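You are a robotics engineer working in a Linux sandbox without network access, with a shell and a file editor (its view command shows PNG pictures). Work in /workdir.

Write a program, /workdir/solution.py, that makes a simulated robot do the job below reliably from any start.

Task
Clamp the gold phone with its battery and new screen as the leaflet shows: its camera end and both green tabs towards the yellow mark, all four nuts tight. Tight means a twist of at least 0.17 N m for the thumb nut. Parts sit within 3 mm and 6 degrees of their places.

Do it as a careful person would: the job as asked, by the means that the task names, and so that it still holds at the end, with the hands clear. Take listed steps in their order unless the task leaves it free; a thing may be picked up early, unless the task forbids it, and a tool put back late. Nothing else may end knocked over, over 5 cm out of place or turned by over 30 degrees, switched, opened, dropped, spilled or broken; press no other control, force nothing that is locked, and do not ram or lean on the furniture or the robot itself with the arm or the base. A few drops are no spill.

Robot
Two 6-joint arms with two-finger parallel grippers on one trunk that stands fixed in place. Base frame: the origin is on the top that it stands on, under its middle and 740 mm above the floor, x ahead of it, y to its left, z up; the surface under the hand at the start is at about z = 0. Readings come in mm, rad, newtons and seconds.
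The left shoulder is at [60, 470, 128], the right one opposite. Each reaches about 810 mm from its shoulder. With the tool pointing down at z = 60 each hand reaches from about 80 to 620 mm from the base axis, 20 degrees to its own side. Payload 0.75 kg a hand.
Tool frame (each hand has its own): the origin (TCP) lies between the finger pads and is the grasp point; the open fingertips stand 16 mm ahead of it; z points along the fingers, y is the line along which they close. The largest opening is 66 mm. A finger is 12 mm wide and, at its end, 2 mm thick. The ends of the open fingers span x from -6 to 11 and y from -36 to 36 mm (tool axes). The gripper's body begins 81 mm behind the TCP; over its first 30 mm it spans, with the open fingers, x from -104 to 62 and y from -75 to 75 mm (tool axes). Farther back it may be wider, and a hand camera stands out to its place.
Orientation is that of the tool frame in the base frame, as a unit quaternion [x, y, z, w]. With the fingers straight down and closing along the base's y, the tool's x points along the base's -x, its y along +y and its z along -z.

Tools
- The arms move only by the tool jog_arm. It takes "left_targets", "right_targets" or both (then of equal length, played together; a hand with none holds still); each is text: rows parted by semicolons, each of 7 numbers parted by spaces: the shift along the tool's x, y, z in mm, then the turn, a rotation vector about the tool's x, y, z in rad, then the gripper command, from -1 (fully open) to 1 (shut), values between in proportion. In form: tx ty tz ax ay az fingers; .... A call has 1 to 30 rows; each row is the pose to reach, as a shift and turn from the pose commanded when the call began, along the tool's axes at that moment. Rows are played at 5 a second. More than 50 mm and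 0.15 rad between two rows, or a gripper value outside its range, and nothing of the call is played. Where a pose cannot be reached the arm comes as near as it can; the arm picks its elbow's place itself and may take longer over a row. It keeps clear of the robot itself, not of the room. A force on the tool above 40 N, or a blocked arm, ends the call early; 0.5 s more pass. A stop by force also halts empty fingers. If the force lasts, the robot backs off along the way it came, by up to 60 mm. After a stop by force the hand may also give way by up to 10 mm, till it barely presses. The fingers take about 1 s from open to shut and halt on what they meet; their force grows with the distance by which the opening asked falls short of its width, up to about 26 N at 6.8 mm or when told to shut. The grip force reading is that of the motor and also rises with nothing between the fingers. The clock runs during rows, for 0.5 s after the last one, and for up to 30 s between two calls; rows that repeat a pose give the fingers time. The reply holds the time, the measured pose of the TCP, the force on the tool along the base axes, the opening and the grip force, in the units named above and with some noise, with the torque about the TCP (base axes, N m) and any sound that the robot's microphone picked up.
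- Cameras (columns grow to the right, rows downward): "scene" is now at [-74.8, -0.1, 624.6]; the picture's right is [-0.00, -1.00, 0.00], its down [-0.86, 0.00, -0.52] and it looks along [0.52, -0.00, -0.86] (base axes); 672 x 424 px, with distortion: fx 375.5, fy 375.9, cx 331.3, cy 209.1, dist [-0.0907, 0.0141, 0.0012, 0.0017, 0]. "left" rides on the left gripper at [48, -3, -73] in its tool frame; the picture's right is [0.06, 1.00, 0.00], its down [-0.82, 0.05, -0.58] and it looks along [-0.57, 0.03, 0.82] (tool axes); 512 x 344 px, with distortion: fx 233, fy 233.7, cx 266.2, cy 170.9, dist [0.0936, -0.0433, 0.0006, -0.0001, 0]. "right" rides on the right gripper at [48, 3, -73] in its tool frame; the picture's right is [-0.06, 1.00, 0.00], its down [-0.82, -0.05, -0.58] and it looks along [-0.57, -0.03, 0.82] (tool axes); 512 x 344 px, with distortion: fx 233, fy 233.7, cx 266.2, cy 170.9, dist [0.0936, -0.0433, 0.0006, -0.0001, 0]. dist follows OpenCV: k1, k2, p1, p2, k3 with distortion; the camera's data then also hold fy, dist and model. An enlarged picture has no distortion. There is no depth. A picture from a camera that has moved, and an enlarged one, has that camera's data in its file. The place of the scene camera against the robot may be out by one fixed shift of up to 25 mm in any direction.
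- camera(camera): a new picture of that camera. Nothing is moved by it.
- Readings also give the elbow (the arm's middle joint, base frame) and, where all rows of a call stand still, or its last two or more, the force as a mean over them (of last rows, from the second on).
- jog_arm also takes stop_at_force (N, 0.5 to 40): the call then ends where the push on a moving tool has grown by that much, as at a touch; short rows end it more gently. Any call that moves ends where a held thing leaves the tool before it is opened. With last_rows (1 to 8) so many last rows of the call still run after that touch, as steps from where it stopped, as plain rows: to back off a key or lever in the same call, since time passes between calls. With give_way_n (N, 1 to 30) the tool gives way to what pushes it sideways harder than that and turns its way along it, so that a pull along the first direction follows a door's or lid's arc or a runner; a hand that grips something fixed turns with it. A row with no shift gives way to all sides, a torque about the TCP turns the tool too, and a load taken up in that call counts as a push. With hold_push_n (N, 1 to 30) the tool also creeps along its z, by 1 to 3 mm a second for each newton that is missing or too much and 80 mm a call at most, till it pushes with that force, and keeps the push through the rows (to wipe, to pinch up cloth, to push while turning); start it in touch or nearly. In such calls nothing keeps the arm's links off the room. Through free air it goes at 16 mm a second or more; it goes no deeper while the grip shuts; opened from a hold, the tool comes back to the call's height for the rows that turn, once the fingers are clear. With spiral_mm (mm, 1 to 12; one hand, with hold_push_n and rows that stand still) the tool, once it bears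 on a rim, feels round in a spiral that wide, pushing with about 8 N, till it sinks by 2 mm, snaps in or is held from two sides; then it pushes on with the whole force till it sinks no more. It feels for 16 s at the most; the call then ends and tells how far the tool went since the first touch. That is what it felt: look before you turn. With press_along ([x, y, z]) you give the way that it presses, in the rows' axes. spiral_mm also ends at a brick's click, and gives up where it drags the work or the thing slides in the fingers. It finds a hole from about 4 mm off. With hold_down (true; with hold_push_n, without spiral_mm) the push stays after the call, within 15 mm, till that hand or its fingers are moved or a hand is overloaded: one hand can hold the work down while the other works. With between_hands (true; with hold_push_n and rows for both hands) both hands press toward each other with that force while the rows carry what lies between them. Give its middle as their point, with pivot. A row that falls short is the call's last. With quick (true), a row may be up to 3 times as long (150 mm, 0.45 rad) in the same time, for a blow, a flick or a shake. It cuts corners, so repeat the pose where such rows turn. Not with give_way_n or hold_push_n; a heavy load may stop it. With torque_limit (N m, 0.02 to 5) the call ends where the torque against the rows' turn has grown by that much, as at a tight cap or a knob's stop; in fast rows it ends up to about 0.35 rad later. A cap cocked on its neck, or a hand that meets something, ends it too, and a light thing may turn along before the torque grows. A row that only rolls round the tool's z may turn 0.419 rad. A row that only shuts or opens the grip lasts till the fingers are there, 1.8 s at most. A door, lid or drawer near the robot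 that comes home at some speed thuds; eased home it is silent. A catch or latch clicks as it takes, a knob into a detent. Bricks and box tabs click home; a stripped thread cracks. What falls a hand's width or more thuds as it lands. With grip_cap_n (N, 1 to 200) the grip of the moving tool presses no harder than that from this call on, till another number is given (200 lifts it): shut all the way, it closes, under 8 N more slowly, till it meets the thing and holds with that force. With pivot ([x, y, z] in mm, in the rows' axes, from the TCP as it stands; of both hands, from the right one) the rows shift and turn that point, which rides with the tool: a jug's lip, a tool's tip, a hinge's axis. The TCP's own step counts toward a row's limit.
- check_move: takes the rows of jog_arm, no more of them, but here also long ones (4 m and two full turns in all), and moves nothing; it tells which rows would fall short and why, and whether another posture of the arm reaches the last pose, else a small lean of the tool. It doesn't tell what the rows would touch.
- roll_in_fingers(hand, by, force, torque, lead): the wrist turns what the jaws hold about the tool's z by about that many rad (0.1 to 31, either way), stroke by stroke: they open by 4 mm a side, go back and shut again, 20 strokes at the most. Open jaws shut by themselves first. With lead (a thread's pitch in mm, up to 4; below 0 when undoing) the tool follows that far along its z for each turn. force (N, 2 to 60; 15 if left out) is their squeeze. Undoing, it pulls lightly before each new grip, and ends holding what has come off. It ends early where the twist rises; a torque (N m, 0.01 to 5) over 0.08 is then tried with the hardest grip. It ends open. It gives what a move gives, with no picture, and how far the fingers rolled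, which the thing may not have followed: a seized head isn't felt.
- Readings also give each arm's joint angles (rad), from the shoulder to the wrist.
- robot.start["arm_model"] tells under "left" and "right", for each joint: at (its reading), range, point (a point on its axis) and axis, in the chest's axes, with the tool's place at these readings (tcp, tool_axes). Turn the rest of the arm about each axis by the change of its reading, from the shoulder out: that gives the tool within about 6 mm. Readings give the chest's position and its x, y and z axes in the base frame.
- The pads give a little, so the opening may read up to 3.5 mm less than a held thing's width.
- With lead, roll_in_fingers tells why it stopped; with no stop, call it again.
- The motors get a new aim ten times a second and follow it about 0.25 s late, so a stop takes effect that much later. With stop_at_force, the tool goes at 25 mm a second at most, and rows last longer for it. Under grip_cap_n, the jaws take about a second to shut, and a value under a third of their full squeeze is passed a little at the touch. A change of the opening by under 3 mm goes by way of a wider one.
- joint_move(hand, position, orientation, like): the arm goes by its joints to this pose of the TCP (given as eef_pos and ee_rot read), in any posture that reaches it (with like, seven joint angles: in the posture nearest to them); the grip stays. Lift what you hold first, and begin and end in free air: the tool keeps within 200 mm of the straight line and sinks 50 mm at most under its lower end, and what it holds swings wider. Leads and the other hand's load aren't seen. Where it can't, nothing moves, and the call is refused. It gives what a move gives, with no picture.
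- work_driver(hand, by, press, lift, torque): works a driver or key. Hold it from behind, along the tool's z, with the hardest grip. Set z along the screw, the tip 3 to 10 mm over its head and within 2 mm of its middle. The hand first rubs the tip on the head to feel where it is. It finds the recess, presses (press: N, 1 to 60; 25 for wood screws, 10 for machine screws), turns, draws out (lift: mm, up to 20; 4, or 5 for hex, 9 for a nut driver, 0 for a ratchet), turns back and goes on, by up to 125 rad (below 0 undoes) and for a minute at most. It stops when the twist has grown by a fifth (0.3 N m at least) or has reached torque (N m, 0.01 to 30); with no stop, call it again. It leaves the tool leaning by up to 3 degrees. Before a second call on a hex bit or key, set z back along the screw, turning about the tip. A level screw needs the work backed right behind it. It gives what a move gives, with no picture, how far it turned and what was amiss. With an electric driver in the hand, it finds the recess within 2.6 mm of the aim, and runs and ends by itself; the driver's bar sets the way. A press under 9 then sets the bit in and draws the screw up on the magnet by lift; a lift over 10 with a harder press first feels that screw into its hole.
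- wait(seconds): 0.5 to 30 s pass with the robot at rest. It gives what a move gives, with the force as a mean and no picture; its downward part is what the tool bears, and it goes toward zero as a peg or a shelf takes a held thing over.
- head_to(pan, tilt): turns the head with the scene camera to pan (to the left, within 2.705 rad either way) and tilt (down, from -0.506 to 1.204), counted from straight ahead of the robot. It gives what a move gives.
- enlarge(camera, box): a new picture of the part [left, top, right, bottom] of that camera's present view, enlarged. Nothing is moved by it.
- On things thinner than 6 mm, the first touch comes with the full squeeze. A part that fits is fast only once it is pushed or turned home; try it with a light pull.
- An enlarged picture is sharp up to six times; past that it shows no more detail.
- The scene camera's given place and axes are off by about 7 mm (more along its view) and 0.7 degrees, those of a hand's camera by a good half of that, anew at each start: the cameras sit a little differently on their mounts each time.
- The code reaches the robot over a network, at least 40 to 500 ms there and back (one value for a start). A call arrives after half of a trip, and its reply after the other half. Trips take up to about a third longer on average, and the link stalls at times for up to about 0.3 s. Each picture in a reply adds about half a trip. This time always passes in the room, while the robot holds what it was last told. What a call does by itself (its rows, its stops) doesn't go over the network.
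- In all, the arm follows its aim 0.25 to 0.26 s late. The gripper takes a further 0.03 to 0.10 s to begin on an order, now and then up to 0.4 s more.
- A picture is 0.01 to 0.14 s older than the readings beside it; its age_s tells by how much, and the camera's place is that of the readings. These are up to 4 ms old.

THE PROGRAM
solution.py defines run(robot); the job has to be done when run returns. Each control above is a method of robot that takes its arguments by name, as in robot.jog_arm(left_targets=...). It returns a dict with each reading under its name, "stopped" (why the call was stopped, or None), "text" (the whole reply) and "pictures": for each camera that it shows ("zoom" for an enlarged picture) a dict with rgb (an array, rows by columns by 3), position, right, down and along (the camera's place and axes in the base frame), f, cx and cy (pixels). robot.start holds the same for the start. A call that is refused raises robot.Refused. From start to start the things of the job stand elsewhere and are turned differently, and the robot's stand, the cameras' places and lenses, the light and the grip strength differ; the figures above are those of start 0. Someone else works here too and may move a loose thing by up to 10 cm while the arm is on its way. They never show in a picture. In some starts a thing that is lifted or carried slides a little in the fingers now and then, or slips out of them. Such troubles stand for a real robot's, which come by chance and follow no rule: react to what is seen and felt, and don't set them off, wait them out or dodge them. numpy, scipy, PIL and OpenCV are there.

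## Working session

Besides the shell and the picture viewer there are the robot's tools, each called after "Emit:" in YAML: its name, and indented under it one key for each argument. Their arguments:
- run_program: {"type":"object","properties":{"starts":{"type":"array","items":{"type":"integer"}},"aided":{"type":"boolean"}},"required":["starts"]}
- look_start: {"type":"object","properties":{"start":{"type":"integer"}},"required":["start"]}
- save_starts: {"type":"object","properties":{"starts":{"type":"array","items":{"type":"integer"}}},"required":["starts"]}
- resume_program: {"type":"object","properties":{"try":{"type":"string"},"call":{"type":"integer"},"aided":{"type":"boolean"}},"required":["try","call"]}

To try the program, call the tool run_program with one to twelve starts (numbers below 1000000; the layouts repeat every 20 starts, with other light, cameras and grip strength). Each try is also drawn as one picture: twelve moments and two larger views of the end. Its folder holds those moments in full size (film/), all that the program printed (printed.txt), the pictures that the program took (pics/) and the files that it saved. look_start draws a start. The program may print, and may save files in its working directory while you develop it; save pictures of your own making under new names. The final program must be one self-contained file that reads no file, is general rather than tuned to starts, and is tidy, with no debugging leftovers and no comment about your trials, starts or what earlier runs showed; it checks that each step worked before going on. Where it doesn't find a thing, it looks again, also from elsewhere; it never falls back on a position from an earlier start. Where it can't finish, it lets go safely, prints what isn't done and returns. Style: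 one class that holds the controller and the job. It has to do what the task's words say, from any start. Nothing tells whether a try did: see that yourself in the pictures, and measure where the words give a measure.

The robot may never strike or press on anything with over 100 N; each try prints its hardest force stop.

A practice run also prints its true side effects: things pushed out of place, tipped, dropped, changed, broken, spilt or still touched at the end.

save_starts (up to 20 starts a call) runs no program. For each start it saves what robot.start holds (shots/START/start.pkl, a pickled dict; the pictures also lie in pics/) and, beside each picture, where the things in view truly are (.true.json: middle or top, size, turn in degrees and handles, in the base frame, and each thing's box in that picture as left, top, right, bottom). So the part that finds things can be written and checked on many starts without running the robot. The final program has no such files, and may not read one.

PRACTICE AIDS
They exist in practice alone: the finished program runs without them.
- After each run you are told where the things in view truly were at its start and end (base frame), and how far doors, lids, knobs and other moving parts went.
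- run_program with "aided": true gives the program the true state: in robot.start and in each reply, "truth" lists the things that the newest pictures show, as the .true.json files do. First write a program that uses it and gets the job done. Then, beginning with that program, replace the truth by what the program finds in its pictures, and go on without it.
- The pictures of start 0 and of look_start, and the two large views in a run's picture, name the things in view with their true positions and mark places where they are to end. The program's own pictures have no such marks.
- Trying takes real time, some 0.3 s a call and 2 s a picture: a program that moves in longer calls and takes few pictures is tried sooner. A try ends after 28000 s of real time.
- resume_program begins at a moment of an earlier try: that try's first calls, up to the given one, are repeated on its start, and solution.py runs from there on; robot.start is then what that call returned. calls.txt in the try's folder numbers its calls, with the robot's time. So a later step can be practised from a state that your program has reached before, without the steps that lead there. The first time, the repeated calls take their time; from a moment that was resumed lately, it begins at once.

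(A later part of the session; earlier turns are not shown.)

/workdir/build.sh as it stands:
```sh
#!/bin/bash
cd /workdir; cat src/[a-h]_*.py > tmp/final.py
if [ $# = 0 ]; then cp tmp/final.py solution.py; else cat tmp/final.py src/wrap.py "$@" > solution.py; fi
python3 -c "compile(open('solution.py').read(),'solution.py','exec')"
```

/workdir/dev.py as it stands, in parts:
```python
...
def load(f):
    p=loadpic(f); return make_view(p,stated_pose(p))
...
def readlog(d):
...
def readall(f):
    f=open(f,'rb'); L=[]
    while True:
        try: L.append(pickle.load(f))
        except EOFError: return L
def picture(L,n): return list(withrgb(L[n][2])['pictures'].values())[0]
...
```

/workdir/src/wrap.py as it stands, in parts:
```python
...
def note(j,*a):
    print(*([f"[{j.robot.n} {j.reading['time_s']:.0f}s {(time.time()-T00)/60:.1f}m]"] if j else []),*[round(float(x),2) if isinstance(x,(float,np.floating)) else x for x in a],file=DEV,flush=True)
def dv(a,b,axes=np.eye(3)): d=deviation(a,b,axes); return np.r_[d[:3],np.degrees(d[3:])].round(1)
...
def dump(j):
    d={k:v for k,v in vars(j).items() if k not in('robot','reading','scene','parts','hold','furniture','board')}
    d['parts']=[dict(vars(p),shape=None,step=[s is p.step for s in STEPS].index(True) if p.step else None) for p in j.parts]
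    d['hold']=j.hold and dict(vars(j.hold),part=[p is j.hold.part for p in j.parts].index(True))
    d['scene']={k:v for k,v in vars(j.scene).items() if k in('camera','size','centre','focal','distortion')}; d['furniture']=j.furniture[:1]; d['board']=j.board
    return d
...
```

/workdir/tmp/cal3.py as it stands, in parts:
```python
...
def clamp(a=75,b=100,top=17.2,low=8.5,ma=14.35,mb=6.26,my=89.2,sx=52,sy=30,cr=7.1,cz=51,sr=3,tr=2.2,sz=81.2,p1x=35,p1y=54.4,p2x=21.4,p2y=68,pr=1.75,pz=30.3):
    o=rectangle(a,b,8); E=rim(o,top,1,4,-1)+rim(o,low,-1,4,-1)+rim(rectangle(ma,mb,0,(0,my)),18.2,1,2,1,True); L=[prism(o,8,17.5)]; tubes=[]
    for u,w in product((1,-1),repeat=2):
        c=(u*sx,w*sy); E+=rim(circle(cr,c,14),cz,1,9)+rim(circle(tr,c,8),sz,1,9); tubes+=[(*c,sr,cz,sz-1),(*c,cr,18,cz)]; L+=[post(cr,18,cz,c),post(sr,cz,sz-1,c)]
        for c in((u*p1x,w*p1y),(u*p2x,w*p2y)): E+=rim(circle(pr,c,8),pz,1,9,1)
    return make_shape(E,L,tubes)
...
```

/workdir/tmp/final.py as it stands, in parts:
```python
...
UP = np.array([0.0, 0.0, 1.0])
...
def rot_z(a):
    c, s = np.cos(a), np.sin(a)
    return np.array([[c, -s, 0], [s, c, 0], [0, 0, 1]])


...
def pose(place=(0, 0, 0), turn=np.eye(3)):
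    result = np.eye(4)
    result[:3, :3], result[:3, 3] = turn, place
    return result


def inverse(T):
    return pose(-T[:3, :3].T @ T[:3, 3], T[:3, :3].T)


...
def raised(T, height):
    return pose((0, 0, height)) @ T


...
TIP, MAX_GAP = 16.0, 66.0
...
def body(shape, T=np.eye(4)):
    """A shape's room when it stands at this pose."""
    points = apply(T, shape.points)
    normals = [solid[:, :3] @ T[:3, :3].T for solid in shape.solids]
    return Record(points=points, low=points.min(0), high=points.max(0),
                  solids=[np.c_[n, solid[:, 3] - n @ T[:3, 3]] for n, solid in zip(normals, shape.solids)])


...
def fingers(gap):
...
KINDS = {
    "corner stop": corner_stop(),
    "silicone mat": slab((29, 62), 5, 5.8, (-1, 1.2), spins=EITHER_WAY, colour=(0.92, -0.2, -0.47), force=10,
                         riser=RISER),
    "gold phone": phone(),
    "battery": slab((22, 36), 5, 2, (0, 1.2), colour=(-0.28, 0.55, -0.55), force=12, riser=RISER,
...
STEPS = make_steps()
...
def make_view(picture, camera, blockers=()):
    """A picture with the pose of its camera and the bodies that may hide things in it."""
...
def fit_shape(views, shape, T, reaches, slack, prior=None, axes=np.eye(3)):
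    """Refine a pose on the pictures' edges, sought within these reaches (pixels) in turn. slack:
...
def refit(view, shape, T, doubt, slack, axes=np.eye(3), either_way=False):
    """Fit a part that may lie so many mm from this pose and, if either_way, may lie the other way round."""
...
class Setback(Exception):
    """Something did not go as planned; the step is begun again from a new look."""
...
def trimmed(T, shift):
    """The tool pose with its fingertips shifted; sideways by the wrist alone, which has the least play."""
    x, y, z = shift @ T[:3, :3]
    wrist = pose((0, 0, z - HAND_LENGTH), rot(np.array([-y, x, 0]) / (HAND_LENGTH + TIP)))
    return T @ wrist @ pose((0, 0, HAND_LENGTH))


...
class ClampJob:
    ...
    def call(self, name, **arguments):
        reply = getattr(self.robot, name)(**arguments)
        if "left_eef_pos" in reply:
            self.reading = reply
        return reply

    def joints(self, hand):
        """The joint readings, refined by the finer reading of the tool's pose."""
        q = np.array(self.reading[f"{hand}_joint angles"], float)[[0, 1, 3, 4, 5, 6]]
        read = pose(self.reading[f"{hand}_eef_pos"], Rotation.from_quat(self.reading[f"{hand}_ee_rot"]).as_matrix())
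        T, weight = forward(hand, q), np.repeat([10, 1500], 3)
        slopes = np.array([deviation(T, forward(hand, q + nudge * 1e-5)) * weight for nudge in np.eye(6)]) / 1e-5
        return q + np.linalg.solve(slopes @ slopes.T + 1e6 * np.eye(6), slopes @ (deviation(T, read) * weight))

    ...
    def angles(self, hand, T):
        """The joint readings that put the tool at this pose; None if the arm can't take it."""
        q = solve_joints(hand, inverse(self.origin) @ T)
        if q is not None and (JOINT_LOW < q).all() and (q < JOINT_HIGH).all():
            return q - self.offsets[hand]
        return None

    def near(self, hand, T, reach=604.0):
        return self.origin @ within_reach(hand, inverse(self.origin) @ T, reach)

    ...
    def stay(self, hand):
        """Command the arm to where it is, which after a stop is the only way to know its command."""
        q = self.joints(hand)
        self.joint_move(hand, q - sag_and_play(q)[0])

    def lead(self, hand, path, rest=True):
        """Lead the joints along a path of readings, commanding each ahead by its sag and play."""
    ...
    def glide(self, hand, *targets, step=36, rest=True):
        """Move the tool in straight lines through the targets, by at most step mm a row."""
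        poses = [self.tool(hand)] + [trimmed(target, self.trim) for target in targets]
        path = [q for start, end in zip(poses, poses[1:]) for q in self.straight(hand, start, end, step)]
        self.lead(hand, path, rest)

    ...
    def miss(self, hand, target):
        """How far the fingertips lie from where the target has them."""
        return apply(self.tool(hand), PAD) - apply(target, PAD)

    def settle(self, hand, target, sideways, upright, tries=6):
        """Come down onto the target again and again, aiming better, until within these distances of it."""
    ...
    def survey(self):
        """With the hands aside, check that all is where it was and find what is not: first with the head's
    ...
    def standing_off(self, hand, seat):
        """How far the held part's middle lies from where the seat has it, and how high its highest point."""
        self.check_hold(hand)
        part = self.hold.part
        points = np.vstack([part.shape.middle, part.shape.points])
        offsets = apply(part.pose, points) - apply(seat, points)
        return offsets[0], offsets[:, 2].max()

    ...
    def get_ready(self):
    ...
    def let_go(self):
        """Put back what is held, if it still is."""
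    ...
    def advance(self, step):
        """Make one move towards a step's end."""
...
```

View /workdir/tmp/a.png

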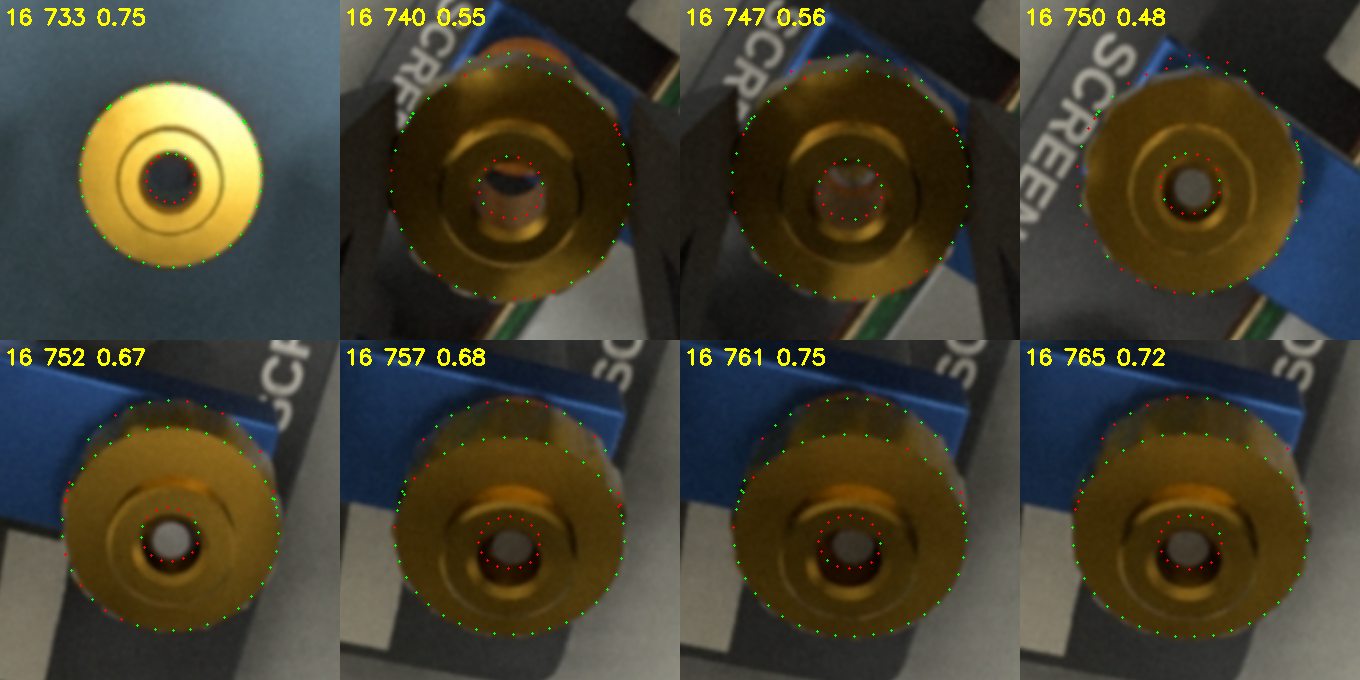

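```bash
cd /workdir && cat > src/exp10.py <<'E'
START=int(os.getcwd().split('start')[-1])
FORCE={0:8,1:8,2:16,3:16,4:200,5:200,6:200,7:200}[START]; MODE='spiral' if START in (6,7) else 'wiggle'
KINDS['buffer ring'].force=FORCE
if START>=4: KINDS['thumb nut'].force=200
RES=open('res.pkl','wb'); rng=np.random.default_rng(START)
def wiggle(j,hand,target):
    radii=[0.8]+[1.3]*6+[2.2]*7+[1.2,0.6,0]
    j.lead(hand,[j.angles(hand,j.near(hand,trimmed(target,j.trim+r*rot_z(k)[:,0]))) for k,r in enumerate(radii)])
def insert(j,hand,step,spin):
    seat=j.clamp@step.seat@spin; a0=rng.uniform(0,6.3)
    for k,r in enumerate((0,1.2,1.2,1.2,2,2,2,2.8,2.8)):
        aside=r*rot_z(a0+k*2.09)[:,0]; target=pose(aside)@seat@inverse(j.hold.pose); above=step.entry+2.5; first=step.entry-5
        h0=j.hold.pose; j.settle(hand,raised(target,above),0.7,1.0,2); m0=j.miss(hand,raised(target,above))
        j.glide(hand,raised(target,first),step=3); m1,t1=j.standing_off(hand,seat); h1=j.hold.pose; m2=t2=None
        if t1>first+3.2:
            if MODE=='wiggle': wiggle(j,hand,raised(target,first))
            else:
                g=1-2*j.opening[hand]/MAX_GAP; r_=j.call('jog_arm',**{hand+'_targets':f'0 0 0 0 0 0 {g};0 0 0 0 0 0 {g}'},hold_push_n=4,spiral_mm=3.5,press_along=(j.tool(hand)[:3,:3].T@-UP).tolist()); note(j,r_['text'][-250:]); j.stay(hand)
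            m2,t2=j.standing_off(hand,seat)
        pickle.dump(dict(kind=step.kind,hand=hand,step=[s is step for s in STEPS].index(True),q=j.joints(hand),r=r,aside=aside,m0=m0,m1=m1,t1=t1-first,m2=m2,t2=None if t2 is None else t2-first,first=first,d1=dv(h0,h1),d2=dv(h1,j.hold.pose),gap=j.reading[hand+'_finger_gap'],tool=j.tool(hand),clamp=j.clamp),RES); RES.flush()
        j.glide(hand,raised(pose((j.tool(hand)-target)[:3,3]*(1,1,0))@target,above+4),step=6,rest=False)
    raise Setback('done')
ClampJob.insert=insert
_strain=ClampJob.strain
def strain(j,hand,T,rise):
    c=_strain(j,hand,T,rise)
    return c if c==np.inf else c+8*max(1.0-j.angles(hand,raised(T,rise))[2],0)**2
ClampJob.strain=strain
def main(j):
    j.get_ready()
    for k in ((13,16,15,18) if START%2 else (14,19,12,17)):
        for _ in range(5):
            try: j.advance(STEPS[k])
            except Setback as e:
                try: j.let_go(); j.survey()
                except Setback: pass
                if str(e)=='done': break
        if j.reading['time_s']>850: break
E
./build.sh src/exp10.py; cat > tmp/x.py <<'E'
from dev import *
import json
for s in range(20):
    T=json.load(open(f'shots/{s}/pics/000_scene.true.json'))['things']; print(s,[(x['name'].split()[-1],x['tilt']) for x in T if x['tilt']>25],end='; ')
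print()
sh=KINDS['thumb nut']
for d in sorted(glob.glob('runs/02[01]_start*')):
    L=readlog(d); out=[]
    for n,kind,T0,T,cam,tool,gap,held,score in readall(d+'/fits.pkl'):
        if kind=='thumb nut' and not held and T[2,3]<30 and score>.45 and abs(T[2,2])>.9 and gap>20:
            v=make_view(picture(L,n),cam,[body(fingers(round(gap)),tool)]); sl=(8,8,1.5,.08,.08,.1)
            tw=fit_shape([v],sh,T@sh.twin,(6,4,3,2,2),sl); t2=refit(v,sh,T@sh.twin,4,sl)
            out.append(f'{n}:{score:.2f}/{tw.score:.2f}/{t2.score:.2f}'+('F' if T[2,2]<0 else ''))
    print(d[-10:],*out)
E
python3 -m tmp.x
```

```text
0 []; 1 []; 2 [('ring', 90)]; 3 [('stop', 90), ('ring', 36)]; 4 [('nut', 90)]; 5 []; 6 []; 7 []; 8 [('ring', 43)]; 9 [('ring', 32)]; 10 []; 11 []; 12 [('stop', 90)]; 13 []; 14 [('ring', 34)]; 15 []; 16 []; 17 []; 18 [('ring', 38), ('ring', 32)]; 19 []; 
020_start0 467:0.76/0.30/0.45 487:0.79/0.35/0.40 591:0.70/0.41/0.53
020_start1 482:0.78/0.31/0.54 537:0.87/0.43/0.57 623:0.83/0.31/0.58
20_start12 513:0.86/0.34/0.56 570:0.88/0.17/0.62 587:0.90/0.20/0.60 646:0.87/0.16/0.60 717:0.86/0.17/0.60
20_start14
020_start2 554:0.80/0.32/0.54 632:0.85/0.42/0.58 699:0.81/0.30/0.56 757:0.83/0.30/0.58
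020_start3 465:0.74/0.25/0.52 530:0.91/0.11/0.61 595:0.79/0.29/0.55
020_start4
020_start8 476:0.78/0.33/0.47 537:0.85/0.16/0.59 605:0.81/0.16/0.53 702:0.88/0.29/0.57
21_start10 476:0.86/0.46/0.59 539:0.84/0.12/0.62 602:0.88/0.15/0.61 672:0.94/0.36/0.63
21_start11 696:0.82/0.32/0.47 759:0.88/0.15/0.58 829:0.87/0.15/0.55
21_start13 491:0.79/0.17/0.51 552:0.79/0.33/0.53 672:0.87/0.17/0.58 771:0.89/0.34/0.60
21_start15 434:0.76/0.33/0.49 496:0.91/0.16/0.62 560:0.90/0.35/0.58 623:0.84/0.30/0.56
21_start16 491:0.81/0.31/0.45 556:0.79/0.29/0.52 639:0.83/0.19/0.56 654:0.63/0.31/0.52 659:0.90/0.16/0.60 733:0.75/0.48/0.89
21_start17
21_start18
21_start19 612:0.86/0.28/0.55 672:0.83/0.15/0.54 736:0.86/0.20/0.57 738:0.88/0.33/0.61 812:0.78/0.28/0.49
021_start5 442:0.78/0.27/0.50 500:0.91/0.16/0.64 561:0.90/0.33/0.62 644:0.91/0.17/0.61
021_start6 534:0.82/0.28/0.56 599:0.89/0.16/0.65 661:0.88/0.36/0.61 731:0.97/0.24/0.24
021_start7
021_start9
```

Emit:
run_program:
  starts: [0,1,2,3,4,5,6,7]
  aided: true

```text
start 0: the program ran to its end; ended at 892 s after 409 calls; force stops 0; side effects: none; picture: runs/023_start0/film.png
truly, at the start (base frame, mm): corner stop middle [167.0, 97.0, 14.0], turned -136.0 degrees; corner stop middle [368.0, -148.0, 22.0], turned -116.0 degrees; corner stop middle [435.0, -394.0, 14.0], turned -113.0 degrees; corner stop middle [326.0, -230.0, 22.0], turned -11.0 degrees; silicone mat middle [277.0, 411.0, 19.0], turned -90.0 degrees; blue battery middle [372.0, 256.0, 18.0], turned -90.0 degrees; gold phone body middle [277.0, 256.0, 20.0], turned -90.0 degrees; new screen middle [467.0, 256.0, 18.0], turned -90.0 degrees; foam pad middle [372.0, 411.0, 20.0], turned -90.0 degrees; pressure plate middle [528.0, 479.0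, 22.0], turned -118.0 degrees; cross bar middle [205.0, -360.0, 10.0], turned 27.0 degrees; cross bar middle [537.0, -239.0, 11.0], turned 141.0 degrees; buffer ring middle [474.0, -167.0, 13.0], turned -7.0 degrees; buffer ring middle [192.0, -142.0, 5.0], turned -178.0 degrees; buffer ring middle [200.0, -66.0, 5.0], turned -180.0 degrees; buffer ring middle [393.0, -320.0, 13.0], turned 119.0 degrees
truly, at the end (base frame, mm): corner stop middle [167.0, 97.0, 14.0], turned -136.0 degrees; corner stop middle [368.0, -148.0, 22.0], turned -116.0 degrees; corner stop middle [435.0, -394.0, 14.0], turned -113.0 degrees; corner stop middle [326.0, -230.0, 22.0], turned -11.0 degrees; silicone mat middle [277.0, 411.0, 19.0], turned -90.0 degrees; blue battery middle [372.0, 256.0, 18.0], turned -90.0 degrees; gold phone body middle [277.0, 256.0, 20.0], turned -90.0 degrees; new screen middle [467.0, 256.0, 18.0], turned -90.0 degrees; foam pad middle [372.0, 411.0, 20.0], turned -90.0 degrees; pressure plate middle [529.0, 479.0, 22.0], turned -118.0 degrees; cross bar middle [205.0, -360.0, 10.0], turned 27.0 degrees; cross bar middle [538.0, -239.0, 11.0], turned 141.0 degrees; buffer ring middle [474.0, -167.0, 13.0], turned -7.0 degrees; buffer ring middle [193.0, -140.0, 5.0], turned 173.0 degrees; buffer ring middle [202.0, -68.0, 5.0], turned 165.0 degrees; buffer ring middle [393.0, -320.0, 13.0], turned 119.0 degrees

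start 1: the program ran to its end; ended at 683 s after 358 calls; force stops 0; side effects: none; picture: runs/023_start1/film.png
truly, at the start (base frame, mm): corner stop middle [324.0, -246.0, 22.0], turned 119.0 degrees; corner stop middle [338.0, -96.0, 22.0], turned -86.0 degrees; corner stop middle [243.0, -262.0, 22.0], turned 78.0 degrees; corner stop middle [425.0, -284.0, 22.0], turned 92.0 degrees; silicone mat middle [277.0, 411.0, 19.0], turned -90.0 degrees; blue battery middle [372.0, 256.0, 18.0], turned -90.0 degrees; gold phone body middle [277.0, 256.0, 20.0], turned -90.0 degrees; new screen middle [467.0, 256.0, 18.0], turned -90.0 degrees; foam pad middle [372.0, 411.0, 20.0], turned -90.0 degrees; pressure plate middle [509.0, 497.0, 21.0], turned 116.0 degrees; cross bar middle [284.0, -157.0, 13.0], turned 160.0 degrees; cross bar middle [532.0, -247.0, 11.0], turned -20.0 degrees; buffer ring middle [377.0, -263.0, 13.0], turned 29.0 degrees; buffer ring middle [182.0, -206.0, 5.0], turned -75.0 degrees; buffer ring middle [353.0, -329.0, 13.0], turned -96.0 degrees; buffer ring middle [263.0, -322.0, 13.0], turned -136.0 degrees
truly, at the end (base frame, mm): corner stop middle [324.0, -246.0, 22.0], turned 119.0 degrees; corner stop middle [338.0, -96.0, 22.0], turned -86.0 degrees; corner stop middle [243.0, -262.0, 22.0], turned 78.0 degrees; corner stop middle [426.0, -283.0, 22.0], turned 92.0 degrees; silicone mat middle [277.0, 411.0, 19.0], turned -90.0 degrees; blue battery middle [372.0, 256.0, 18.0], turned -90.0 degrees; gold phone body middle [277.0, 256.0, 20.0], turned -90.0 degrees; new screen middle [467.0, 256.0, 18.0], turned -90.0 degrees; foam pad middle [372.0, 411.0, 20.0], turned -90.0 degrees; pressure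 plate middle [509.0, 498.0, 21.0], turned 116.0 degrees; cross bar middle [284.0, -157.0, 13.0], turned 160.0 degrees; cross bar middle [533.0, -247.0, 11.0], turned -20.0 degrees; buffer ring middle [377.0, -263.0, 13.0], turned 29.0 degrees; buffer ring middle [182.0, -206.0, 5.0], turned -75.0 degrees; buffer ring middle [356.0, -327.0, 13.0], turned -97.0 degrees; buffer ring middle [265.0, -321.0, 13.0], turned -128.0 degrees

start 2: the program ran to its end; ended at 660 s after 365 calls; force stops 0; side effects: none; picture: runs/023_start2/film.png
truly, at the start (base frame, mm): corner stop middle [361.0, -379.0, 22.0], turned -165.0 degrees; corner stop middle [106.0, -107.0, 14.0], turned 29.0 degrees; corner stop middle [453.0, -414.0, 14.0], turned 163.0 degrees; corner stop middle [426.0, -325.0, 22.0], turned 6.0 degrees; silicone mat middle [227.0, 361.0, 19.0], turned -90.0 degrees; blue battery middle [322.0, 206.0, 18.0], turned -90.0 degrees; gold phone body middle [227.0, 206.0, 20.0], turned -90.0 degrees; new screen middle [417.0, 206.0, 18.0], turned -90.0 degrees; foam pad middle [322.0, 361.0, 20.0], turned -90.0 degrees; pressure plate middle [503.0, 351.0, 19.0], turned 62.0 degrees; cross bar middle [378.0, -200.0, 13.0], turned 90.0 degrees; cross bar middle [559.0, -276.0, 5.0], turned -157.0 degrees; buffer ring middle [166.0, 19.0, 8.0], turned -85.0 degrees; buffer ring middle [425.0, 17.0, 13.0], turned 122.0 degrees; buffer ring middle [422.0, -177.0, 13.0], turned -58.0 degrees; buffer ring middle [225.0, -323.0, 13.0], turned 132.0 degrees
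truly, at the end (base frame, mm): corner stop middle [361.0, -379.0, 22.0], turned -165.0 degrees; corner stop middle [106.0, -107.0, 14.0], turned 29.0 degrees; corner stop middle [453.0, -414.0, 14.0], turned 163.0 degrees; corner stop middle [426.0, -325.0, 22.0], turned 6.0 degrees; silicone mat middle [227.0, 361.0, 19.0], turned -90.0 degrees; blue battery middle [322.0, 206.0, 18.0], turned -90.0 degrees; gold phone body middle [227.0, 206.0, 20.0], turned -90.0 degrees; new screen middle [417.0, 206.0, 18.0], turned -90.0 degrees; foam pad middle [322.0, 361.0, 20.0], turned -90.0 degrees; pressure plate middle [504.0, 351.0, 19.0], turned 62.0 degrees; cross bar middle [378.0, -200.0, 13.0], turned 90.0 degrees; cross bar middle [559.0, -276.0, 5.0], turned -157.0 degrees; buffer ring middle [166.0, 19.0, 8.0], turned -85.0 degrees; buffer ring middle [425.0, 17.0, 13.0], turned 122.0 degrees; buffer ring middle [422.0, -175.0, 13.0], turned -56.0 degrees; buffer ring middle [225.0, -324.0, 13.0], turned 131.0 degrees

start 3: the program ran to its end; ended at 867 s after 414 calls; force stops 0; side effects: none; picture: runs/023_start3/film.png
truly, at the start (base frame, mm): corner stop middle [442.0, -147.0, 22.0], turned -77.0 degrees; corner stop middle [395.0, -414.0, 13.0], turned -179.0 degrees; corner stop middle [449.0, -338.0, 22.0], turned -114.0 degrees; corner stop middle [216.0, -213.0, 22.0], turned 54.0 degrees; silicone mat middle [227.0, 361.0, 19.0], turned -90.0 degrees; blue battery middle [322.0, 206.0, 18.0], turned -90.0 degrees; gold phone body middle [227.0, 206.0, 20.0], turned -90.0 degrees; new screen middle [417.0, 206.0, 18.0], turned -90.0 degrees; foam pad middle [322.0, 361.0, 20.0], turned -90.0 degrees; pressure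 plate middle [489.0, 348.0, 19.0], turned -70.0 degrees; cross bar middle [278.0, -342.0, 13.0], turned 82.0 degrees; cross bar middle [349.0, -176.0, 13.0], turned -70.0 degrees; buffer ring middle [218.0, 22.0, 13.0], turned 124.0 degrees; buffer ring middle [119.0, -208.0, 5.0], turned 87.0 degrees; buffer ring middle [170.0, -195.0, 9.0], turned 109.0 degrees; buffer ring middle [124.0, -83.0, 5.0], turned 113.0 degrees
truly, at the end (base frame, mm): corner stop middle [443.0, -146.0, 22.0], turned -77.0 degrees; corner stop middle [395.0, -414.0, 13.0], turned -179.0 degrees; corner stop middle [450.0, -337.0, 22.0], turned -114.0 degrees; corner stop middle [217.0, -213.0, 22.0], turned 54.0 degrees; silicone mat middle [227.0, 362.0, 19.0], turned -90.0 degrees; blue battery middle [323.0, 207.0, 18.0], turned -90.0 degrees; gold phone body middle [228.0, 207.0, 20.0], turned -90.0 degrees; new screen middle [418.0, 207.0, 18.0], turned -90.0 degrees; foam pad middle [322.0, 362.0, 20.0], turned -90.0 degrees; pressure plate middle [490.0, 348.0, 19.0], turned -71.0 degrees; cross bar middle [279.0, -341.0, 13.0], turned 82.0 degrees; cross bar middle [350.0, -175.0, 13.0], turned -70.0 degrees; buffer ring middle [226.0, 71.0, 13.0], turned 132.0 degrees; buffer ring middle [119.0, -208.0, 5.0], turned 87.0 degrees; buffer ring middle [170.0, -194.0, 9.0], turned 110.0 degrees; buffer ring middle [124.0, -84.0, 5.0], turned 119.0 degrees

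start 4: the program ran to its end; ended at 685 s after 363 calls; force stops 0; side effects: none; picture: runs/023_start4/film.png
truly, at the start (base frame, mm): corner stop middle [187.0, -341.0, 14.0], turned -163.0 degrees; corner stop middle [371.0, -284.0, 22.0], turned 65.0 degrees; corner stop middle [500.0, -300.0, 22.0], turned -65.0 degrees; silicone mat middle [277.0, 411.0, 19.0], turned -90.0 degrees; blue battery middle [372.0, 256.0, 18.0], turned -90.0 degrees; gold phone body middle [277.0, 256.0, 20.0], turned -90.0 degrees; new screen middle [467.0, 256.0, 18.0], turned -90.0 degrees; foam pad middle [372.0, 411.0, 20.0], turned -90.0 degrees; pressure plate middle [534.0, 456.0, 19.0], turned 83.0 degrees; cross bar middle [199.0, -203.0, 9.0], turned 109.0 degrees; cross bar middle [492.0, -194.0, 13.0], turned -90.0 degrees; buffer ring middle [164.0, 94.0, 5.0], turned 6.0 degrees; buffer ring middle [403.0, -371.0, 5.0], turned 36.0 degrees; buffer ring middle [415.0, -176.0, 13.0], turned 31.0 degrees; buffer ring middle [247.0, -56.0, 13.0], turned -62.0 degrees; thumb nut middle [215.0, 31.0, 12.0], turned 97.0 degrees
truly, at the end (base frame, mm): corner stop middle [187.0, -341.0, 14.0], turned -163.0 degrees; corner stop middle [371.0, -284.0, 22.0], turned 65.0 degrees; corner stop middle [500.0, -300.0, 22.0], turned -65.0 degrees; corner stop middle [567.0, -255.0, 14.0], turned -18.0 degrees; silicone mat middle [277.0, 411.0, 19.0], turned -90.0 degrees; blue battery middle [372.0, 256.0, 18.0], turned -90.0 degrees; gold phone body middle [277.0, 256.0, 20.0], turned -90.0 degrees; new screen middle [467.0, 256.0, 18.0], turned -90.0 degrees; foam pad middle [372.0, 411.0, 20.0], turned -90.0 degrees; pressure plate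 middle [535.0, 456.0, 19.0], turned 84.0 degrees; cross bar middle [199.0, -203.0, 9.0], turned 109.0 degrees; cross bar middle [492.0, -194.0, 13.0], turned -90.0 degrees; buffer ring middle [164.0, 94.0, 5.0], turned 3.0 degrees; buffer ring middle [403.0, -371.0, 5.0], turned 36.0 degrees; buffer ring middle [415.0, -176.0, 13.0], turned 31.0 degrees; buffer ring middle [247.0, -58.0, 13.0], turned -58.0 degrees

start 5: the program ran to its end; ended at 707 s after 374 calls; force stops 0; side effects: none; picture: runs/023_start5/film.png
truly, at the start (base frame, mm): corner stop middle [181.0, 117.0, 14.0], turned 108.0 degrees; corner stop middle [187.0, 54.0, 14.0], turned 62.0 degrees; corner stop middle [112.0, -13.0, 14.0], turned 15.0 degrees; corner stop middle [274.0, -328.0, 22.0], turned -170.0 degrees; silicone mat middle [277.0, 411.0, 19.0], turned -90.0 degrees; blue battery middle [372.0, 256.0, 18.0], turned -90.0 degrees; gold phone body middle [277.0, 256.0, 20.0], turned -90.0 degrees; new screen middle [467.0, 256.0, 18.0], turned -90.0 degrees; foam pad middle [372.0, 411.0, 20.0], turned -90.0 degrees; pressure plate middle [493.0, 475.0, 26.0], turned 91.0 degrees; cross bar middle [434.0, -375.0, 10.0], turned -108.0 degrees; cross bar middle [467.0, -239.0, 13.0], turned 143.0 degrees; buffer ring middle [446.0, -163.0, 13.0], turned 174.0 degrees; buffer ring middle [258.0, 6.0, 13.0], turned 94.0 degrees; buffer ring middle [432.0, -93.0, 13.0], turned -106.0 degrees; buffer ring middle [193.0, -151.0, 5.0], turned -151.0 degrees
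truly, at the end (base frame, mm): corner stop middle [181.0, 117.0, 14.0], turned 108.0 degrees; corner stop middle [187.0, 54.0, 14.0], turned 62.0 degrees; corner stop middle [112.0, -13.0, 14.0], turned 15.0 degrees; corner stop middle [274.0, -328.0, 22.0], turned -170.0 degrees; silicone mat middle [277.0, 411.0, 19.0], turned -90.0 degrees; blue battery middle [372.0, 256.0, 18.0], turned -90.0 degrees; gold phone body middle [277.0, 256.0, 20.0], turned -90.0 degrees; new screen middle [467.0, 256.0, 18.0], turned -90.0 degrees; foam pad middle [372.0, 411.0, 20.0], turned -90.0 degrees; pressure plate middle [493.0, 476.0, 26.0], turned 91.0 degrees; cross bar middle [434.0, -376.0, 10.0], turned -108.0 degrees; cross bar middle [467.0, -239.0, 13.0], turned 143.0 degrees; buffer ring middle [446.0, -163.0, 13.0], turned 174.0 degrees; buffer ring middle [258.0, 6.0, 13.0], turned 93.0 degrees; buffer ring middle [432.0, -93.0, 13.0], turned -105.0 degrees; buffer ring middle [193.0, -151.0, 5.0], turned -151.0 degrees

start 6: the program ran to its end; ended at 1082 s after 425 calls; force stops 0; side effects: none; picture: runs/023_start6/film.png
truly, at the start (base frame, mm): corner stop middle [167.0, -29.0, 14.0], turned 94.0 degrees; corner stop middle [183.0, -219.0, 14.0], turned 86.0 degrees; corner stop middle [541.0, -182.0, 14.0], turned -118.0 degrees; corner stop middle [430.0, -288.0, 22.0], turned 70.0 degrees; silicone mat middle [277.0, 411.0, 19.0], turned -90.0 degrees; blue battery middle [372.0, 256.0, 18.0], turned -90.0 degrees; gold phone body middle [277.0, 256.0, 20.0], turned -90.0 degrees; new screen middle [467.0, 256.0, 18.0], turned -90.0 degrees; foam pad middle [372.0, 411.0, 20.0], turned -90.0 degrees; pressure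 plate middle [546.0, 449.0, 18.0], turned -87.0 degrees; cross bar middle [407.0, -157.0, 13.0], turned 23.0 degrees; cross bar middle [492.0, -194.0, 13.0], turned -90.0 degrees; buffer ring middle [273.0, -330.0, 13.0], turned 79.0 degrees; buffer ring middle [237.0, 90.0, 13.0], turned 73.0 degrees; buffer ring middle [485.0, -63.0, 13.0], turned -169.0 degrees; buffer ring middle [314.0, -79.0, 13.0], turned -153.0 degrees
truly, at the end (base frame, mm): corner stop middle [167.0, -29.0, 14.0], turned 94.0 degrees; corner stop middle [183.0, -219.0, 14.0], turned 86.0 degrees; corner stop middle [541.0, -182.0, 14.0], turned -118.0 degrees; corner stop middle [430.0, -288.0, 22.0], turned 70.0 degrees; silicone mat middle [278.0, 411.0, 19.0], turned -90.0 degrees; blue battery middle [373.0, 256.0, 18.0], turned -90.0 degrees; gold phone body middle [278.0, 256.0, 20.0], turned -90.0 degrees; new screen middle [468.0, 256.0, 18.0], turned -90.0 degrees; foam pad middle [373.0, 411.0, 20.0], turned -90.0 degrees; pressure plate middle [548.0, 450.0, 18.0], turned -89.0 degrees; cross bar middle [408.0, -157.0, 13.0], turned 23.0 degrees; cross bar middle [493.0, -194.0, 13.0], turned -90.0 degrees; buffer ring middle [274.0, -330.0, 13.0], turned 79.0 degrees; buffer ring middle [237.0, 89.0, 13.0], turned 68.0 degrees; buffer ring middle [486.0, -63.0, 13.0], turned -169.0 degrees; buffer ring middle [315.0, -79.0, 13.0], turned -149.0 degrees

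start 7: the program ran to its end; ended at 741 s after 366 calls; force stops 0; side effects: none; picture: runs/023_start7/film.png
truly, at the start (base frame, mm): corner stop middle [372.0, -388.0, 14.0], turned 144.0 degrees; corner stop middle [318.0, -78.0, 22.0], turned -177.0 degrees; corner stop middle [272.0, 92.0, 22.0], turned -94.0 degrees; silicone mat middle [277.0, 411.0, 19.0], turned -90.0 degrees; blue battery middle [372.0, 256.0, 18.0], turned -90.0 degrees; gold phone body middle [277.0, 256.0, 20.0], turned -90.0 degrees; new screen middle [467.0, 256.0, 18.0], turned -90.0 degrees; foam pad middle [372.0, 411.0, 20.0], turned -90.0 degrees; pressure plate middle [520.0, 389.0, 22.0], turned 102.0 degrees; cross bar middle [245.0, -108.0, 13.0], turned -116.0 degrees; cross bar middle [486.0, -123.0, 13.0], turned 86.0 degrees; buffer ring middle [212.0, 170.0, 5.0], turned -117.0 degrees; buffer ring middle [469.0, 71.0, 13.0], turned 176.0 degrees; buffer ring middle [563.0, -198.0, 5.0], turned -164.0 degrees; thumb nut middle [244.0, 11.0, 15.0], turned -3.0 degrees; thumb nut middle [443.0, -102.0, 15.0], turned -118.0 degrees
truly, at the end (base frame, mm): corner stop middle [372.0, -388.0, 14.0], turned 144.0 degrees; corner stop middle [319.0, -79.0, 22.0], turned -177.0 degrees; corner stop middle [272.0, 91.0, 22.0], turned -94.0 degrees; corner stop middle [583.0, -283.0, 14.0], turned 119.0 degrees; silicone mat middle [277.0, 411.0, 19.0], turned -90.0 degrees; blue battery middle [372.0, 256.0, 18.0], turned -90.0 degrees; gold phone body middle [277.0, 256.0, 20.0], turned -90.0 degrees; new screen middle [467.0, 256.0, 18.0], turned -90.0 degrees; foam pad middle [372.0, 411.0, 20.0], turned -90.0 degrees; pressure plate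 middle [521.0, 389.0, 22.0], turned 101.0 degrees; cross bar middle [245.0, -108.0, 13.0], turned -116.0 degrees; cross bar middle [486.0, -123.0, 13.0], turned 86.0 degrees; buffer ring middle [213.0, 170.0, 5.0], turned -124.0 degrees; buffer ring middle [320.0, -392.0, 5.0], turned 37.0 degrees; buffer ring middle [469.0, 72.0, 13.0], turned 173.0 degrees; buffer ring middle [563.0, -198.0, 5.0], turned -164.0 degrees
```

```bash
cd /workdir && cat > tmp/x.py <<'E'
from dev import *
R=[]
for s in range(8):
    rs=readall(f'runs/023_start{s}/res.pkl')
    for k in range(0,len(rs),9):
        g=rs[k:k+9]; r=g[0]
        print(s,r['kind'][-4:],r['step'],r['hand'][0],f"q2 {r['q'][2]:.2f} gap {r['gap']:.1f}",' '.join(('v' if x['t2'] is None else 'w' if x['t2']<3.2 else 'X') for x in g),'tilt',' '.join(f"{abs(x['d1'][3:5]).max()+abs(x['d2'][3:5]).max():.0f}" for x in g),'| t1',' '.join(f"{x['t1']:.0f}" for x in g), '| in-off',np.mean([x['m2'][:2] if x['t2'] is not None else x['m1'][:2] for x in g if (x['t2'] or x['t1'])<3.2] or [[9,9]],axis=0).round(1))
E
python3 -m tmp.x; grep -h "spiral\|felt\|sank" runs/023_start[67]/dev.txt | cut -c1-300 | head -5
```

```text
0 ring 14 l q2 0.99 gap 17.3 v v v v w w v X X tilt 0 0 0 0 15 1 0 15 8 | t1 -1 2 -1 0 4 4 3 4 4 | in-off [ 0.1 -0.5]
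0  nut 19 r q2 0.80 gap 22.8 v w v v v v w v w tilt 2 1 0 2 2 0 2 0 4 | t1 2 5 1 1 2 3 4 2 4 | in-off [-1.1 -1.2]
0 ring 12 r q2 0.84 gap 16.3 v v v w v w w v v tilt 3 0 0 1 0 0 8 0 0 | t1 3 -2 3 3 2 4 3 3 0 | in-off [0.  0.7]
0  nut 17 r q2 0.92 gap 22.4 v X v v X tilt 0 0 0 0 0 | t1 3 4 0 3 5 | in-off [0.2 1.6]
1 ring 13 r q2 0.86 gap 16.4 v v w X X v X X X tilt 0 0 2 0 0 0 0 0 8 | t1 -3 1 4 4 4 1 4 6 6 | in-off [0.1 0.3]
1  nut 16 l q2 1.08 gap 22.4 v v v w v v X w X tilt 1 1 0 1 1 0 2 1 0 | t1 1 1 1 4 1 1 5 4 5 | in-off [-0.3  0.2]
1 ring 15 r q2 0.82 gap 16.8 v v X X v v w X X tilt 0 1 0 4 0 0 1 0 0 | t1 0 -1 4 4 2 1 4 6 5 | in-off [-0.2 -0.1]
1  nut 18 l q2 1.00 gap 24.0 v v w w v w w w X tilt 0 0 1 20 0 0 5 1 0 | t1 1 1 4 5 1 4 5 4 5 | in-off [-0.2  0.4]
2 ring 14 r q2 0.96 gap 17.3 v v w w w w w v X tilt 0 0 1 2 0 1 6 0 0 | t1 -0 3 5 6 4 5 5 2 6 | in-off [-0.7 -0.6]
2  nut 19 l q2 1.29 gap 22.3 v v v v v v w X w tilt 0 0 0 0 0 0 1 0 1 | t1 0 0 3 3 0 3 4 5 4 | in-off [0.3 0.1]
2 ring 12 r q2 1.40 gap 17.3 v v w w v w X v X tilt 0 0 5 0 0 0 0 0 1 | t1 3 3 4 4 2 4 5 -0 5 | in-off [0.7 1.3]
2  nut 17 r q2 0.96 gap 22.3 w v v v w w X w v tilt 0 0 0 0 0 1 0 0 0 | t1 4 2 1 1 5 4 5 5 1 | in-off [-0.2 -0.6]
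3 ring 13 r q2 0.91 gap 16.6 v v v v v w w X X tilt 4 0 0 0 0 0 3 0 4 | t1 1 0 -1 0 -6 4 3 5 3 | in-off [-0.4 -0.3]
3  nut 16 r q2 1.28 gap 23.9 v v v w v v w v v tilt 0 1 0 21 1 1 10 1 1 | t1 1 1 1 6 2 2 5 1 1 | in-off [-0.  -0.1]
3 ring 15 l q2 1.41 gap 17.0 v v v X w w w w w tilt 0 0 0 1 0 0 4 0 0 | t1 -1 -1 3 4 3 4 4 5 5 | in-off [ 0.3 -0.1]
3  nut 18 r q2 1.03 gap 22.3 v v v X X X X X X tilt 0 0 0 2 2 2 1 2 1 | t1 0 0 0 13 14 13 13 14 13 | in-off [ 0.2 -0. ]
3  nut 18 r q2 1.20 gap 22.5 X X X tilt 0 1 1 | t1 14 13 13 | in-off [9. 9.]
4 ring 14 l q2 1.13 gap 16.5 v v v w w v w w X tilt 4 0 0 5 0 0 0 4 0 | t1 0 2 3 4 3 3 3 3 4 | in-off [ 0.5 -0. ]
4  nut 19 l q2 1.44 gap 22.0 v w v v w v w X w tilt 1 0 0 0 0 0 1 0 0 | t1 1 4 1 1 4 2 4 5 5 | in-off [ 0.5 -0. ]
4 ring 12 l q2 1.11 gap 16.2 v v w v v w w X w tilt 0 0 5 0 0 5 4 9 0 | t1 0 1 4 2 0 5 4 4 4 | in-off [0.2 0. ]
4  nut 17 l q2 1.03 gap 22.2 w w v v w w w v X tilt 1 1 0 0 2 1 0 0 0 | t1 4 4 3 3 5 4 4 3 5 | in-off [ 0.7 -0.7]
5 ring 13 l q2 1.03 gap 16.8 v v v v w w X w v tilt 1 1 0 0 1 1 1 0 0 | t1 1 3 -0 -0 4 3 4 3 2 | in-off [0.1 0.2]
5  nut 16 l q2 1.12 gap 22.3 v v w w w v w w v tilt 1 1 1 0 2 1 0 2 1 | t1 1 1 4 4 4 1 4 4 1 | in-off [0.3 0.3]
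5 ring 15 l q2 1.51 gap 16.6 v w v v v v w w v tilt 0 0 0 0 0 0 0 0 0 | t1 0 4 -0 3 1 3 3 4 3 | in-off [ 0.3 -0.2]
5  nut 18 l q2 1.04 gap 22.3 v w X w v v w X X tilt 0 0 0 0 0 0 0 0 0 | t1 2 4 4 3 0 3 3 4 4 | in-off [0.  0.3]
6 ring 14 l q2 1.04 gap 15.8 w w v v w v w w X tilt 0 0 0 0 0 0 0 0 0 | t1 4 4 2 2 5 1 3 5 5 | in-off [ 0.4 -0.4]
6  nut 19 r q2 0.83 gap 22.2 X v w v v w w v w tilt 20 0 2 0 0 1 0 0 0 | t1 4 2 4 3 0 5 5 0 5 | in-off [2.5 3.3]
6 ring 12 r q2 0.74 gap 16.5 v w w w v w w v v tilt 0 1 5 8 4 5 4 0 0 | t1 3 4 4 5 3 4 3 -4 -3 | in-off [-0.2 -0.8]
6  nut 17 l q2 1.33 gap 23.6 v v v v v w w w w tilt 0 1 0 0 0 1 3 1 0 | t1 1 0 0 3 0 4 4 4 4 | in-off [-0.  0.]
6  nut 17 r q2 1.06 gap 22.1 w tilt 1 | t1 4 | in-off [0.6 0.3]
7 ring 13 l q2 1.09 gap 16.1 v v v w v w X v w tilt 0 0 0 1 1 0 1 0 0 | t1 1 2 1 4 1 3 5 -1 5 | in-off [ 1.1 -0.4]
7  nut 16 l q2 1.12 gap 22.0 v v v w v w w v w tilt 0 0 0 1 0 1 11 0 2 | t1 1 1 1 5 1 5 5 1 5 | in-off [ 1.9 -2.3]
7 ring 15 l q2 1.53 gap 16.8 v v v w w w v w v tilt 0 0 0 1 1 5 2 1 1 | t1 -0 0 0 3 4 4 2 6 2 | in-off [0.4 0. ]
7  nut 18 r q2 0.84 gap 22.0 v w v v v v w w w tilt 0 0 0 0 0 0 2 4 1 | t1 0 5 1 -0 0 -0 4 4 4 | in-off [1.3 1.4]
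STOPPED 73 stopped in row 2 (left hand): it sank and bears again, or is held from two sides; the commanded pose is now the measured one
stopped in row 2 (left hand): it sank and bears again, or is held from two sides; the commanded pose is now the measured one
STOPPED 80 stopped in row 2 (left hand): it sank and bears again, or is held from two sides; the commanded pose is now the measured one
stopped in row 2 (left hand): it sank and bears again, or is held from two sides; the commanded pose is now the measured one
STOPPED 98 stopped in row 2 (left hand): it sank and bears again, or is held from two sides; the commanded pose is now the measured one
```

```bash
cd /workdir && cat > tmp/x.py <<'E'
from dev import *
for s,idx in ((3,range(29,39)),(6,range(9,18)),(7,range(9,18))):
    rs=readall(f'runs/023_start{s}/res.pkl')
    for x in [rs[i] for i in idx]: print(s,x['r'],'aside',x['aside'][:2].round(1),'m0',x['m0'].round(1),'m1',x['m1'].round(1),'m2',x['m2'] if x['m2'] is None else x['m2'].round(1),x['d1'][[0,2,4]],x['d2'][[0,2,4]],x['gap'])
E
python3 -m tmp.x; grep "SETBACK\|STOPPED\|PLAN" runs/023_start3/dev.txt | cut -c1-150 | tail -8
```

```text
3 1.2 aside [0.  1.2] m0 [ 0.4 -0.7  0.4] m1 [0.3 0.1 5.5] m2 None [-0.5  2.5 -0.3] [0. 0. 0.] 22.3
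3 0 aside [0. 0.] m0 [-1.8  2.5  6. ] m1 [-1.5  2.7 18.3] m2 [-1.3  2.6 18.5] [ 0.2 -0.1  2.1] [ 0.1 -0.5  0.1] 22.3
3 1.2 aside [-1.1  0.5] m0 [0.6 0.2 6. ] m1 [-0.6  0.2 18.4] m2 [ 0.4  0.6 18.3] [ 0.4 -0.3  1.7] [ 0.1 -0.3  0.3] 22.5
3 1.2 aside [ 0.1 -1.2] m0 [ 0.6 -0.4  5.9] m1 [ 0.8 -1.2 18.3] m2 [ 0.9 -1.  18.2] [ 0.2 -0.2  1.6] [-0.1 -1.1 -0.2] 22.3
3 1.2 aside [1.  0.7] m0 [ 1.  -1.3  5.5] m1 [ 2.  -0.7 18.2] m2 [ 2.2 -0.1 18.5] [ 0.2 -0.2  0.3] [ 0.2 -0.1  0.6] 22.3
3 2 aside [-1.8  0.9] m0 [ 2.1 -0.7  5.9] m1 [ 0.2  0.4 18.6] m2 [-1.  -0.8 18.3] [ 0.3 -0.3  1.7] [-0.  -0.1 -0.1] 22.3
3 2 aside [ 0.1 -2. ] m0 [-1.6  0.6  5.9] m1 [-1.3 -1.  18.3] m2 [-1.  -0.7 18.4] [0.  0.  1.2] [ 0.1 -0.2  0.1] 22.3
3 2 aside [1.7 1.1] m0 [-0.2  1.4  6.2] m1 [ 1.3  2.5 18.8] m2 [ 1.6  2.6 18.7] [ 0.1 -0.1  0.2] [ 0.  -0.   0.1] 22.5
3 2.8 aside [-2.5  1.3] m0 [ 2.1 -1.   5.8] m1 [-0.3  0.4 18.3] m2 [-0.4 -0.2 18. ] [ 0.  -0.   0.4] [-0.2  0.1  0.5] 22.3
3 2.8 aside [ 0.1 -2.8] m0 [-2.   0.1  5.5] m1 [-1.6 -2.4 18.1] m2 [-0.9 -2.8 18.1] [ 0.1 -0.3  0.9] [ 0.  -0.1  0.1] 22.3
6 0 aside [-0.  0.] m0 [-0.7 -2.2 -2.4] m1 [1.  1.1 9.4] m2 [1.3 1.8 6.3] [-0.   0.1  0. ] [ 2.7 -1.5 19.8] 22.2
6 1.2 aside [-0.5 -1.1] m0 [ 2.1 -2.5 -0.8] m1 [-0.2 -0.6  7. ] m2 None [ 0.4 -0.5  0.1] [0. 0. 0.] 22.2
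6 1.2 aside [1.2 0.1] m0 [1.1 1.4 0.3] m1 [0.5 0.9 8.5] m2 [-0.1 -0.3  5.3] [-0.1  0.  -0.2] [0.1 0.1 1.8] 22.2
6 1.2 aside [-0.7  1. ] m0 [-1.4 -2.1 -3.6] m1 [0.1 0.6 7.8] m2 None [ 0.  -0.   0.1] [0. 0. 0.] 22.2
6 2 aside [-0.9 -1.8] m0 [-2.8 -1.8 -0.7] m1 [-0.4 -0.3  5.3] m2 None [-0.   0.   0.2] [0. 0. 0.] 22.2
6 2 aside [2.  0.1] m0 [-2.9  1.8  1.5] m1 [2.  3.5 9.4] m2 [3.2 5.9 6.1] [-0.1  0.1 -0.6] [ 0.1 -0.2  0.2] 22.2
6 2 aside [-1.1  1.7] m0 [ 1.6 -2.8 -0.9] m1 [0.6 3.2 9.4] m2 [  4.7  16.7 -45.4] [-0.1  0.1 -0. ] [-0.1  0.1 -0.1] 22.2
6 2.8 aside [-1.3 -2.5] m0 [-0.  -0.6  0.8] m1 [-1.3 -1.8  5.3] m2 None [ 0.   0.  -0.2] [0. 0. 0.] 22.2
6 2.8 aside [2.8 0.1] m0 [-1.9 -1.3 -2.7] m1 [2.8 1.4 9.7] m2 [ 13.9   5.9 -24.3] [-0.   0.  -0.3] [-0.   0.   0.1] 22.2
7 0 aside [ 0. -0.] m0 [ 0.3 -0.1  1.2] m1 [-0.2  0.5  6. ] m2 None [-0.2  0.4  0.2] [0. 0. 0.] 22.0
7 1.2 aside [0.1 1.2] m0 [-0.7  0.1 -1. ] m1 [-0.1  0.6  6. ] m2 None [-0.1  0.1  0.3] [0. 0. 0.] 22.0
7 1.2 aside [-1.1 -0.5] m0 [ 0.1 -0.4  0.2] m1 [-0.2  0.5  5.7] m2 None [-0.1  0.2  0.1] [0. 0. 0.] 22.0
7 1.2 aside [ 1.  -0.7] m0 [ 0.3  0.1 -2.5] m1 [ 1.4 -0.9 10. ] m2 [-0.5  0.6  5.8] [ 0.1 -0.1 -0.1] [-0.1  0.3  0.9] 22.0
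7 2 aside [0.2 2. ] m0 [0.1 0.7 0.4] m1 [-0.5  0.8  5.7] m2 None [0.  0.1 0.2] [0. 0. 0.] 22.0
7 2 aside [-1.8 -0.8] m0 [-0.3 -0.  -2.6] m1 [-1.9 -0.7 10. ] m2 [-1.3  1.5  5.9] [-0.  -0.1 -0.4] [0.2 0.1 0.5] 22.0
7 2 aside [ 1.6 -1.2] m0 [-0.5  1.7 -1.5] m1 [ 2.  -2.3 10.2] m2 [ 10.1 -12.9 -26.2] [-0.  -0.1 -0.3] [ 1.8 -0.3 10.8] 22.0
7 2.8 aside [0.4 2.8] m0 [-2.   0.   1.2] m1 [-1.4  1.8  5.6] m2 None [-0.   0.1 -0.1] [0. 0. 0.] 22.0
7 2.8 aside [-2.6 -1. ] m0 [-0.1 -0.1 -0.4] m1 [-2.1 -2.6  9.8] m2 [ 11.7 -14.1 -45. ] [-0.1  0.  -0.4] [ 0.4 -0.2  1.6] 22.0
[203 425s 10.7m] SETBACK in advance the buffer ring is not where it was
[207 432s 10.9m] PLAN 15 buffer ring left cost 0.07 at [224.  72.   8.] tilt 0 lean 0 0 seat
[272 564s 14.9m] SETBACK in seat done
[282 584s 15.4m] PLAN 18 thumb nut right cost 0.15 at [ 395. -337.    8.] tilt 0 lean 0 0 seat
STOPPED 308 stopped in row 3 (right hand): the held thing left the tool; the commanded pose is now the measured one
[309 638s 16.9m] SETBACK in seat stopped in row 3 (right hand): the held thing left the tool; the commanded pose is now the measured one
[330 676s 18.2m] PLAN 18 thumb nut right cost 0.15 at [ 497. -306.   -0.] tilt 0 lean 0 0 seat
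[404 847s 24.9m] SETBACK in seat done
```

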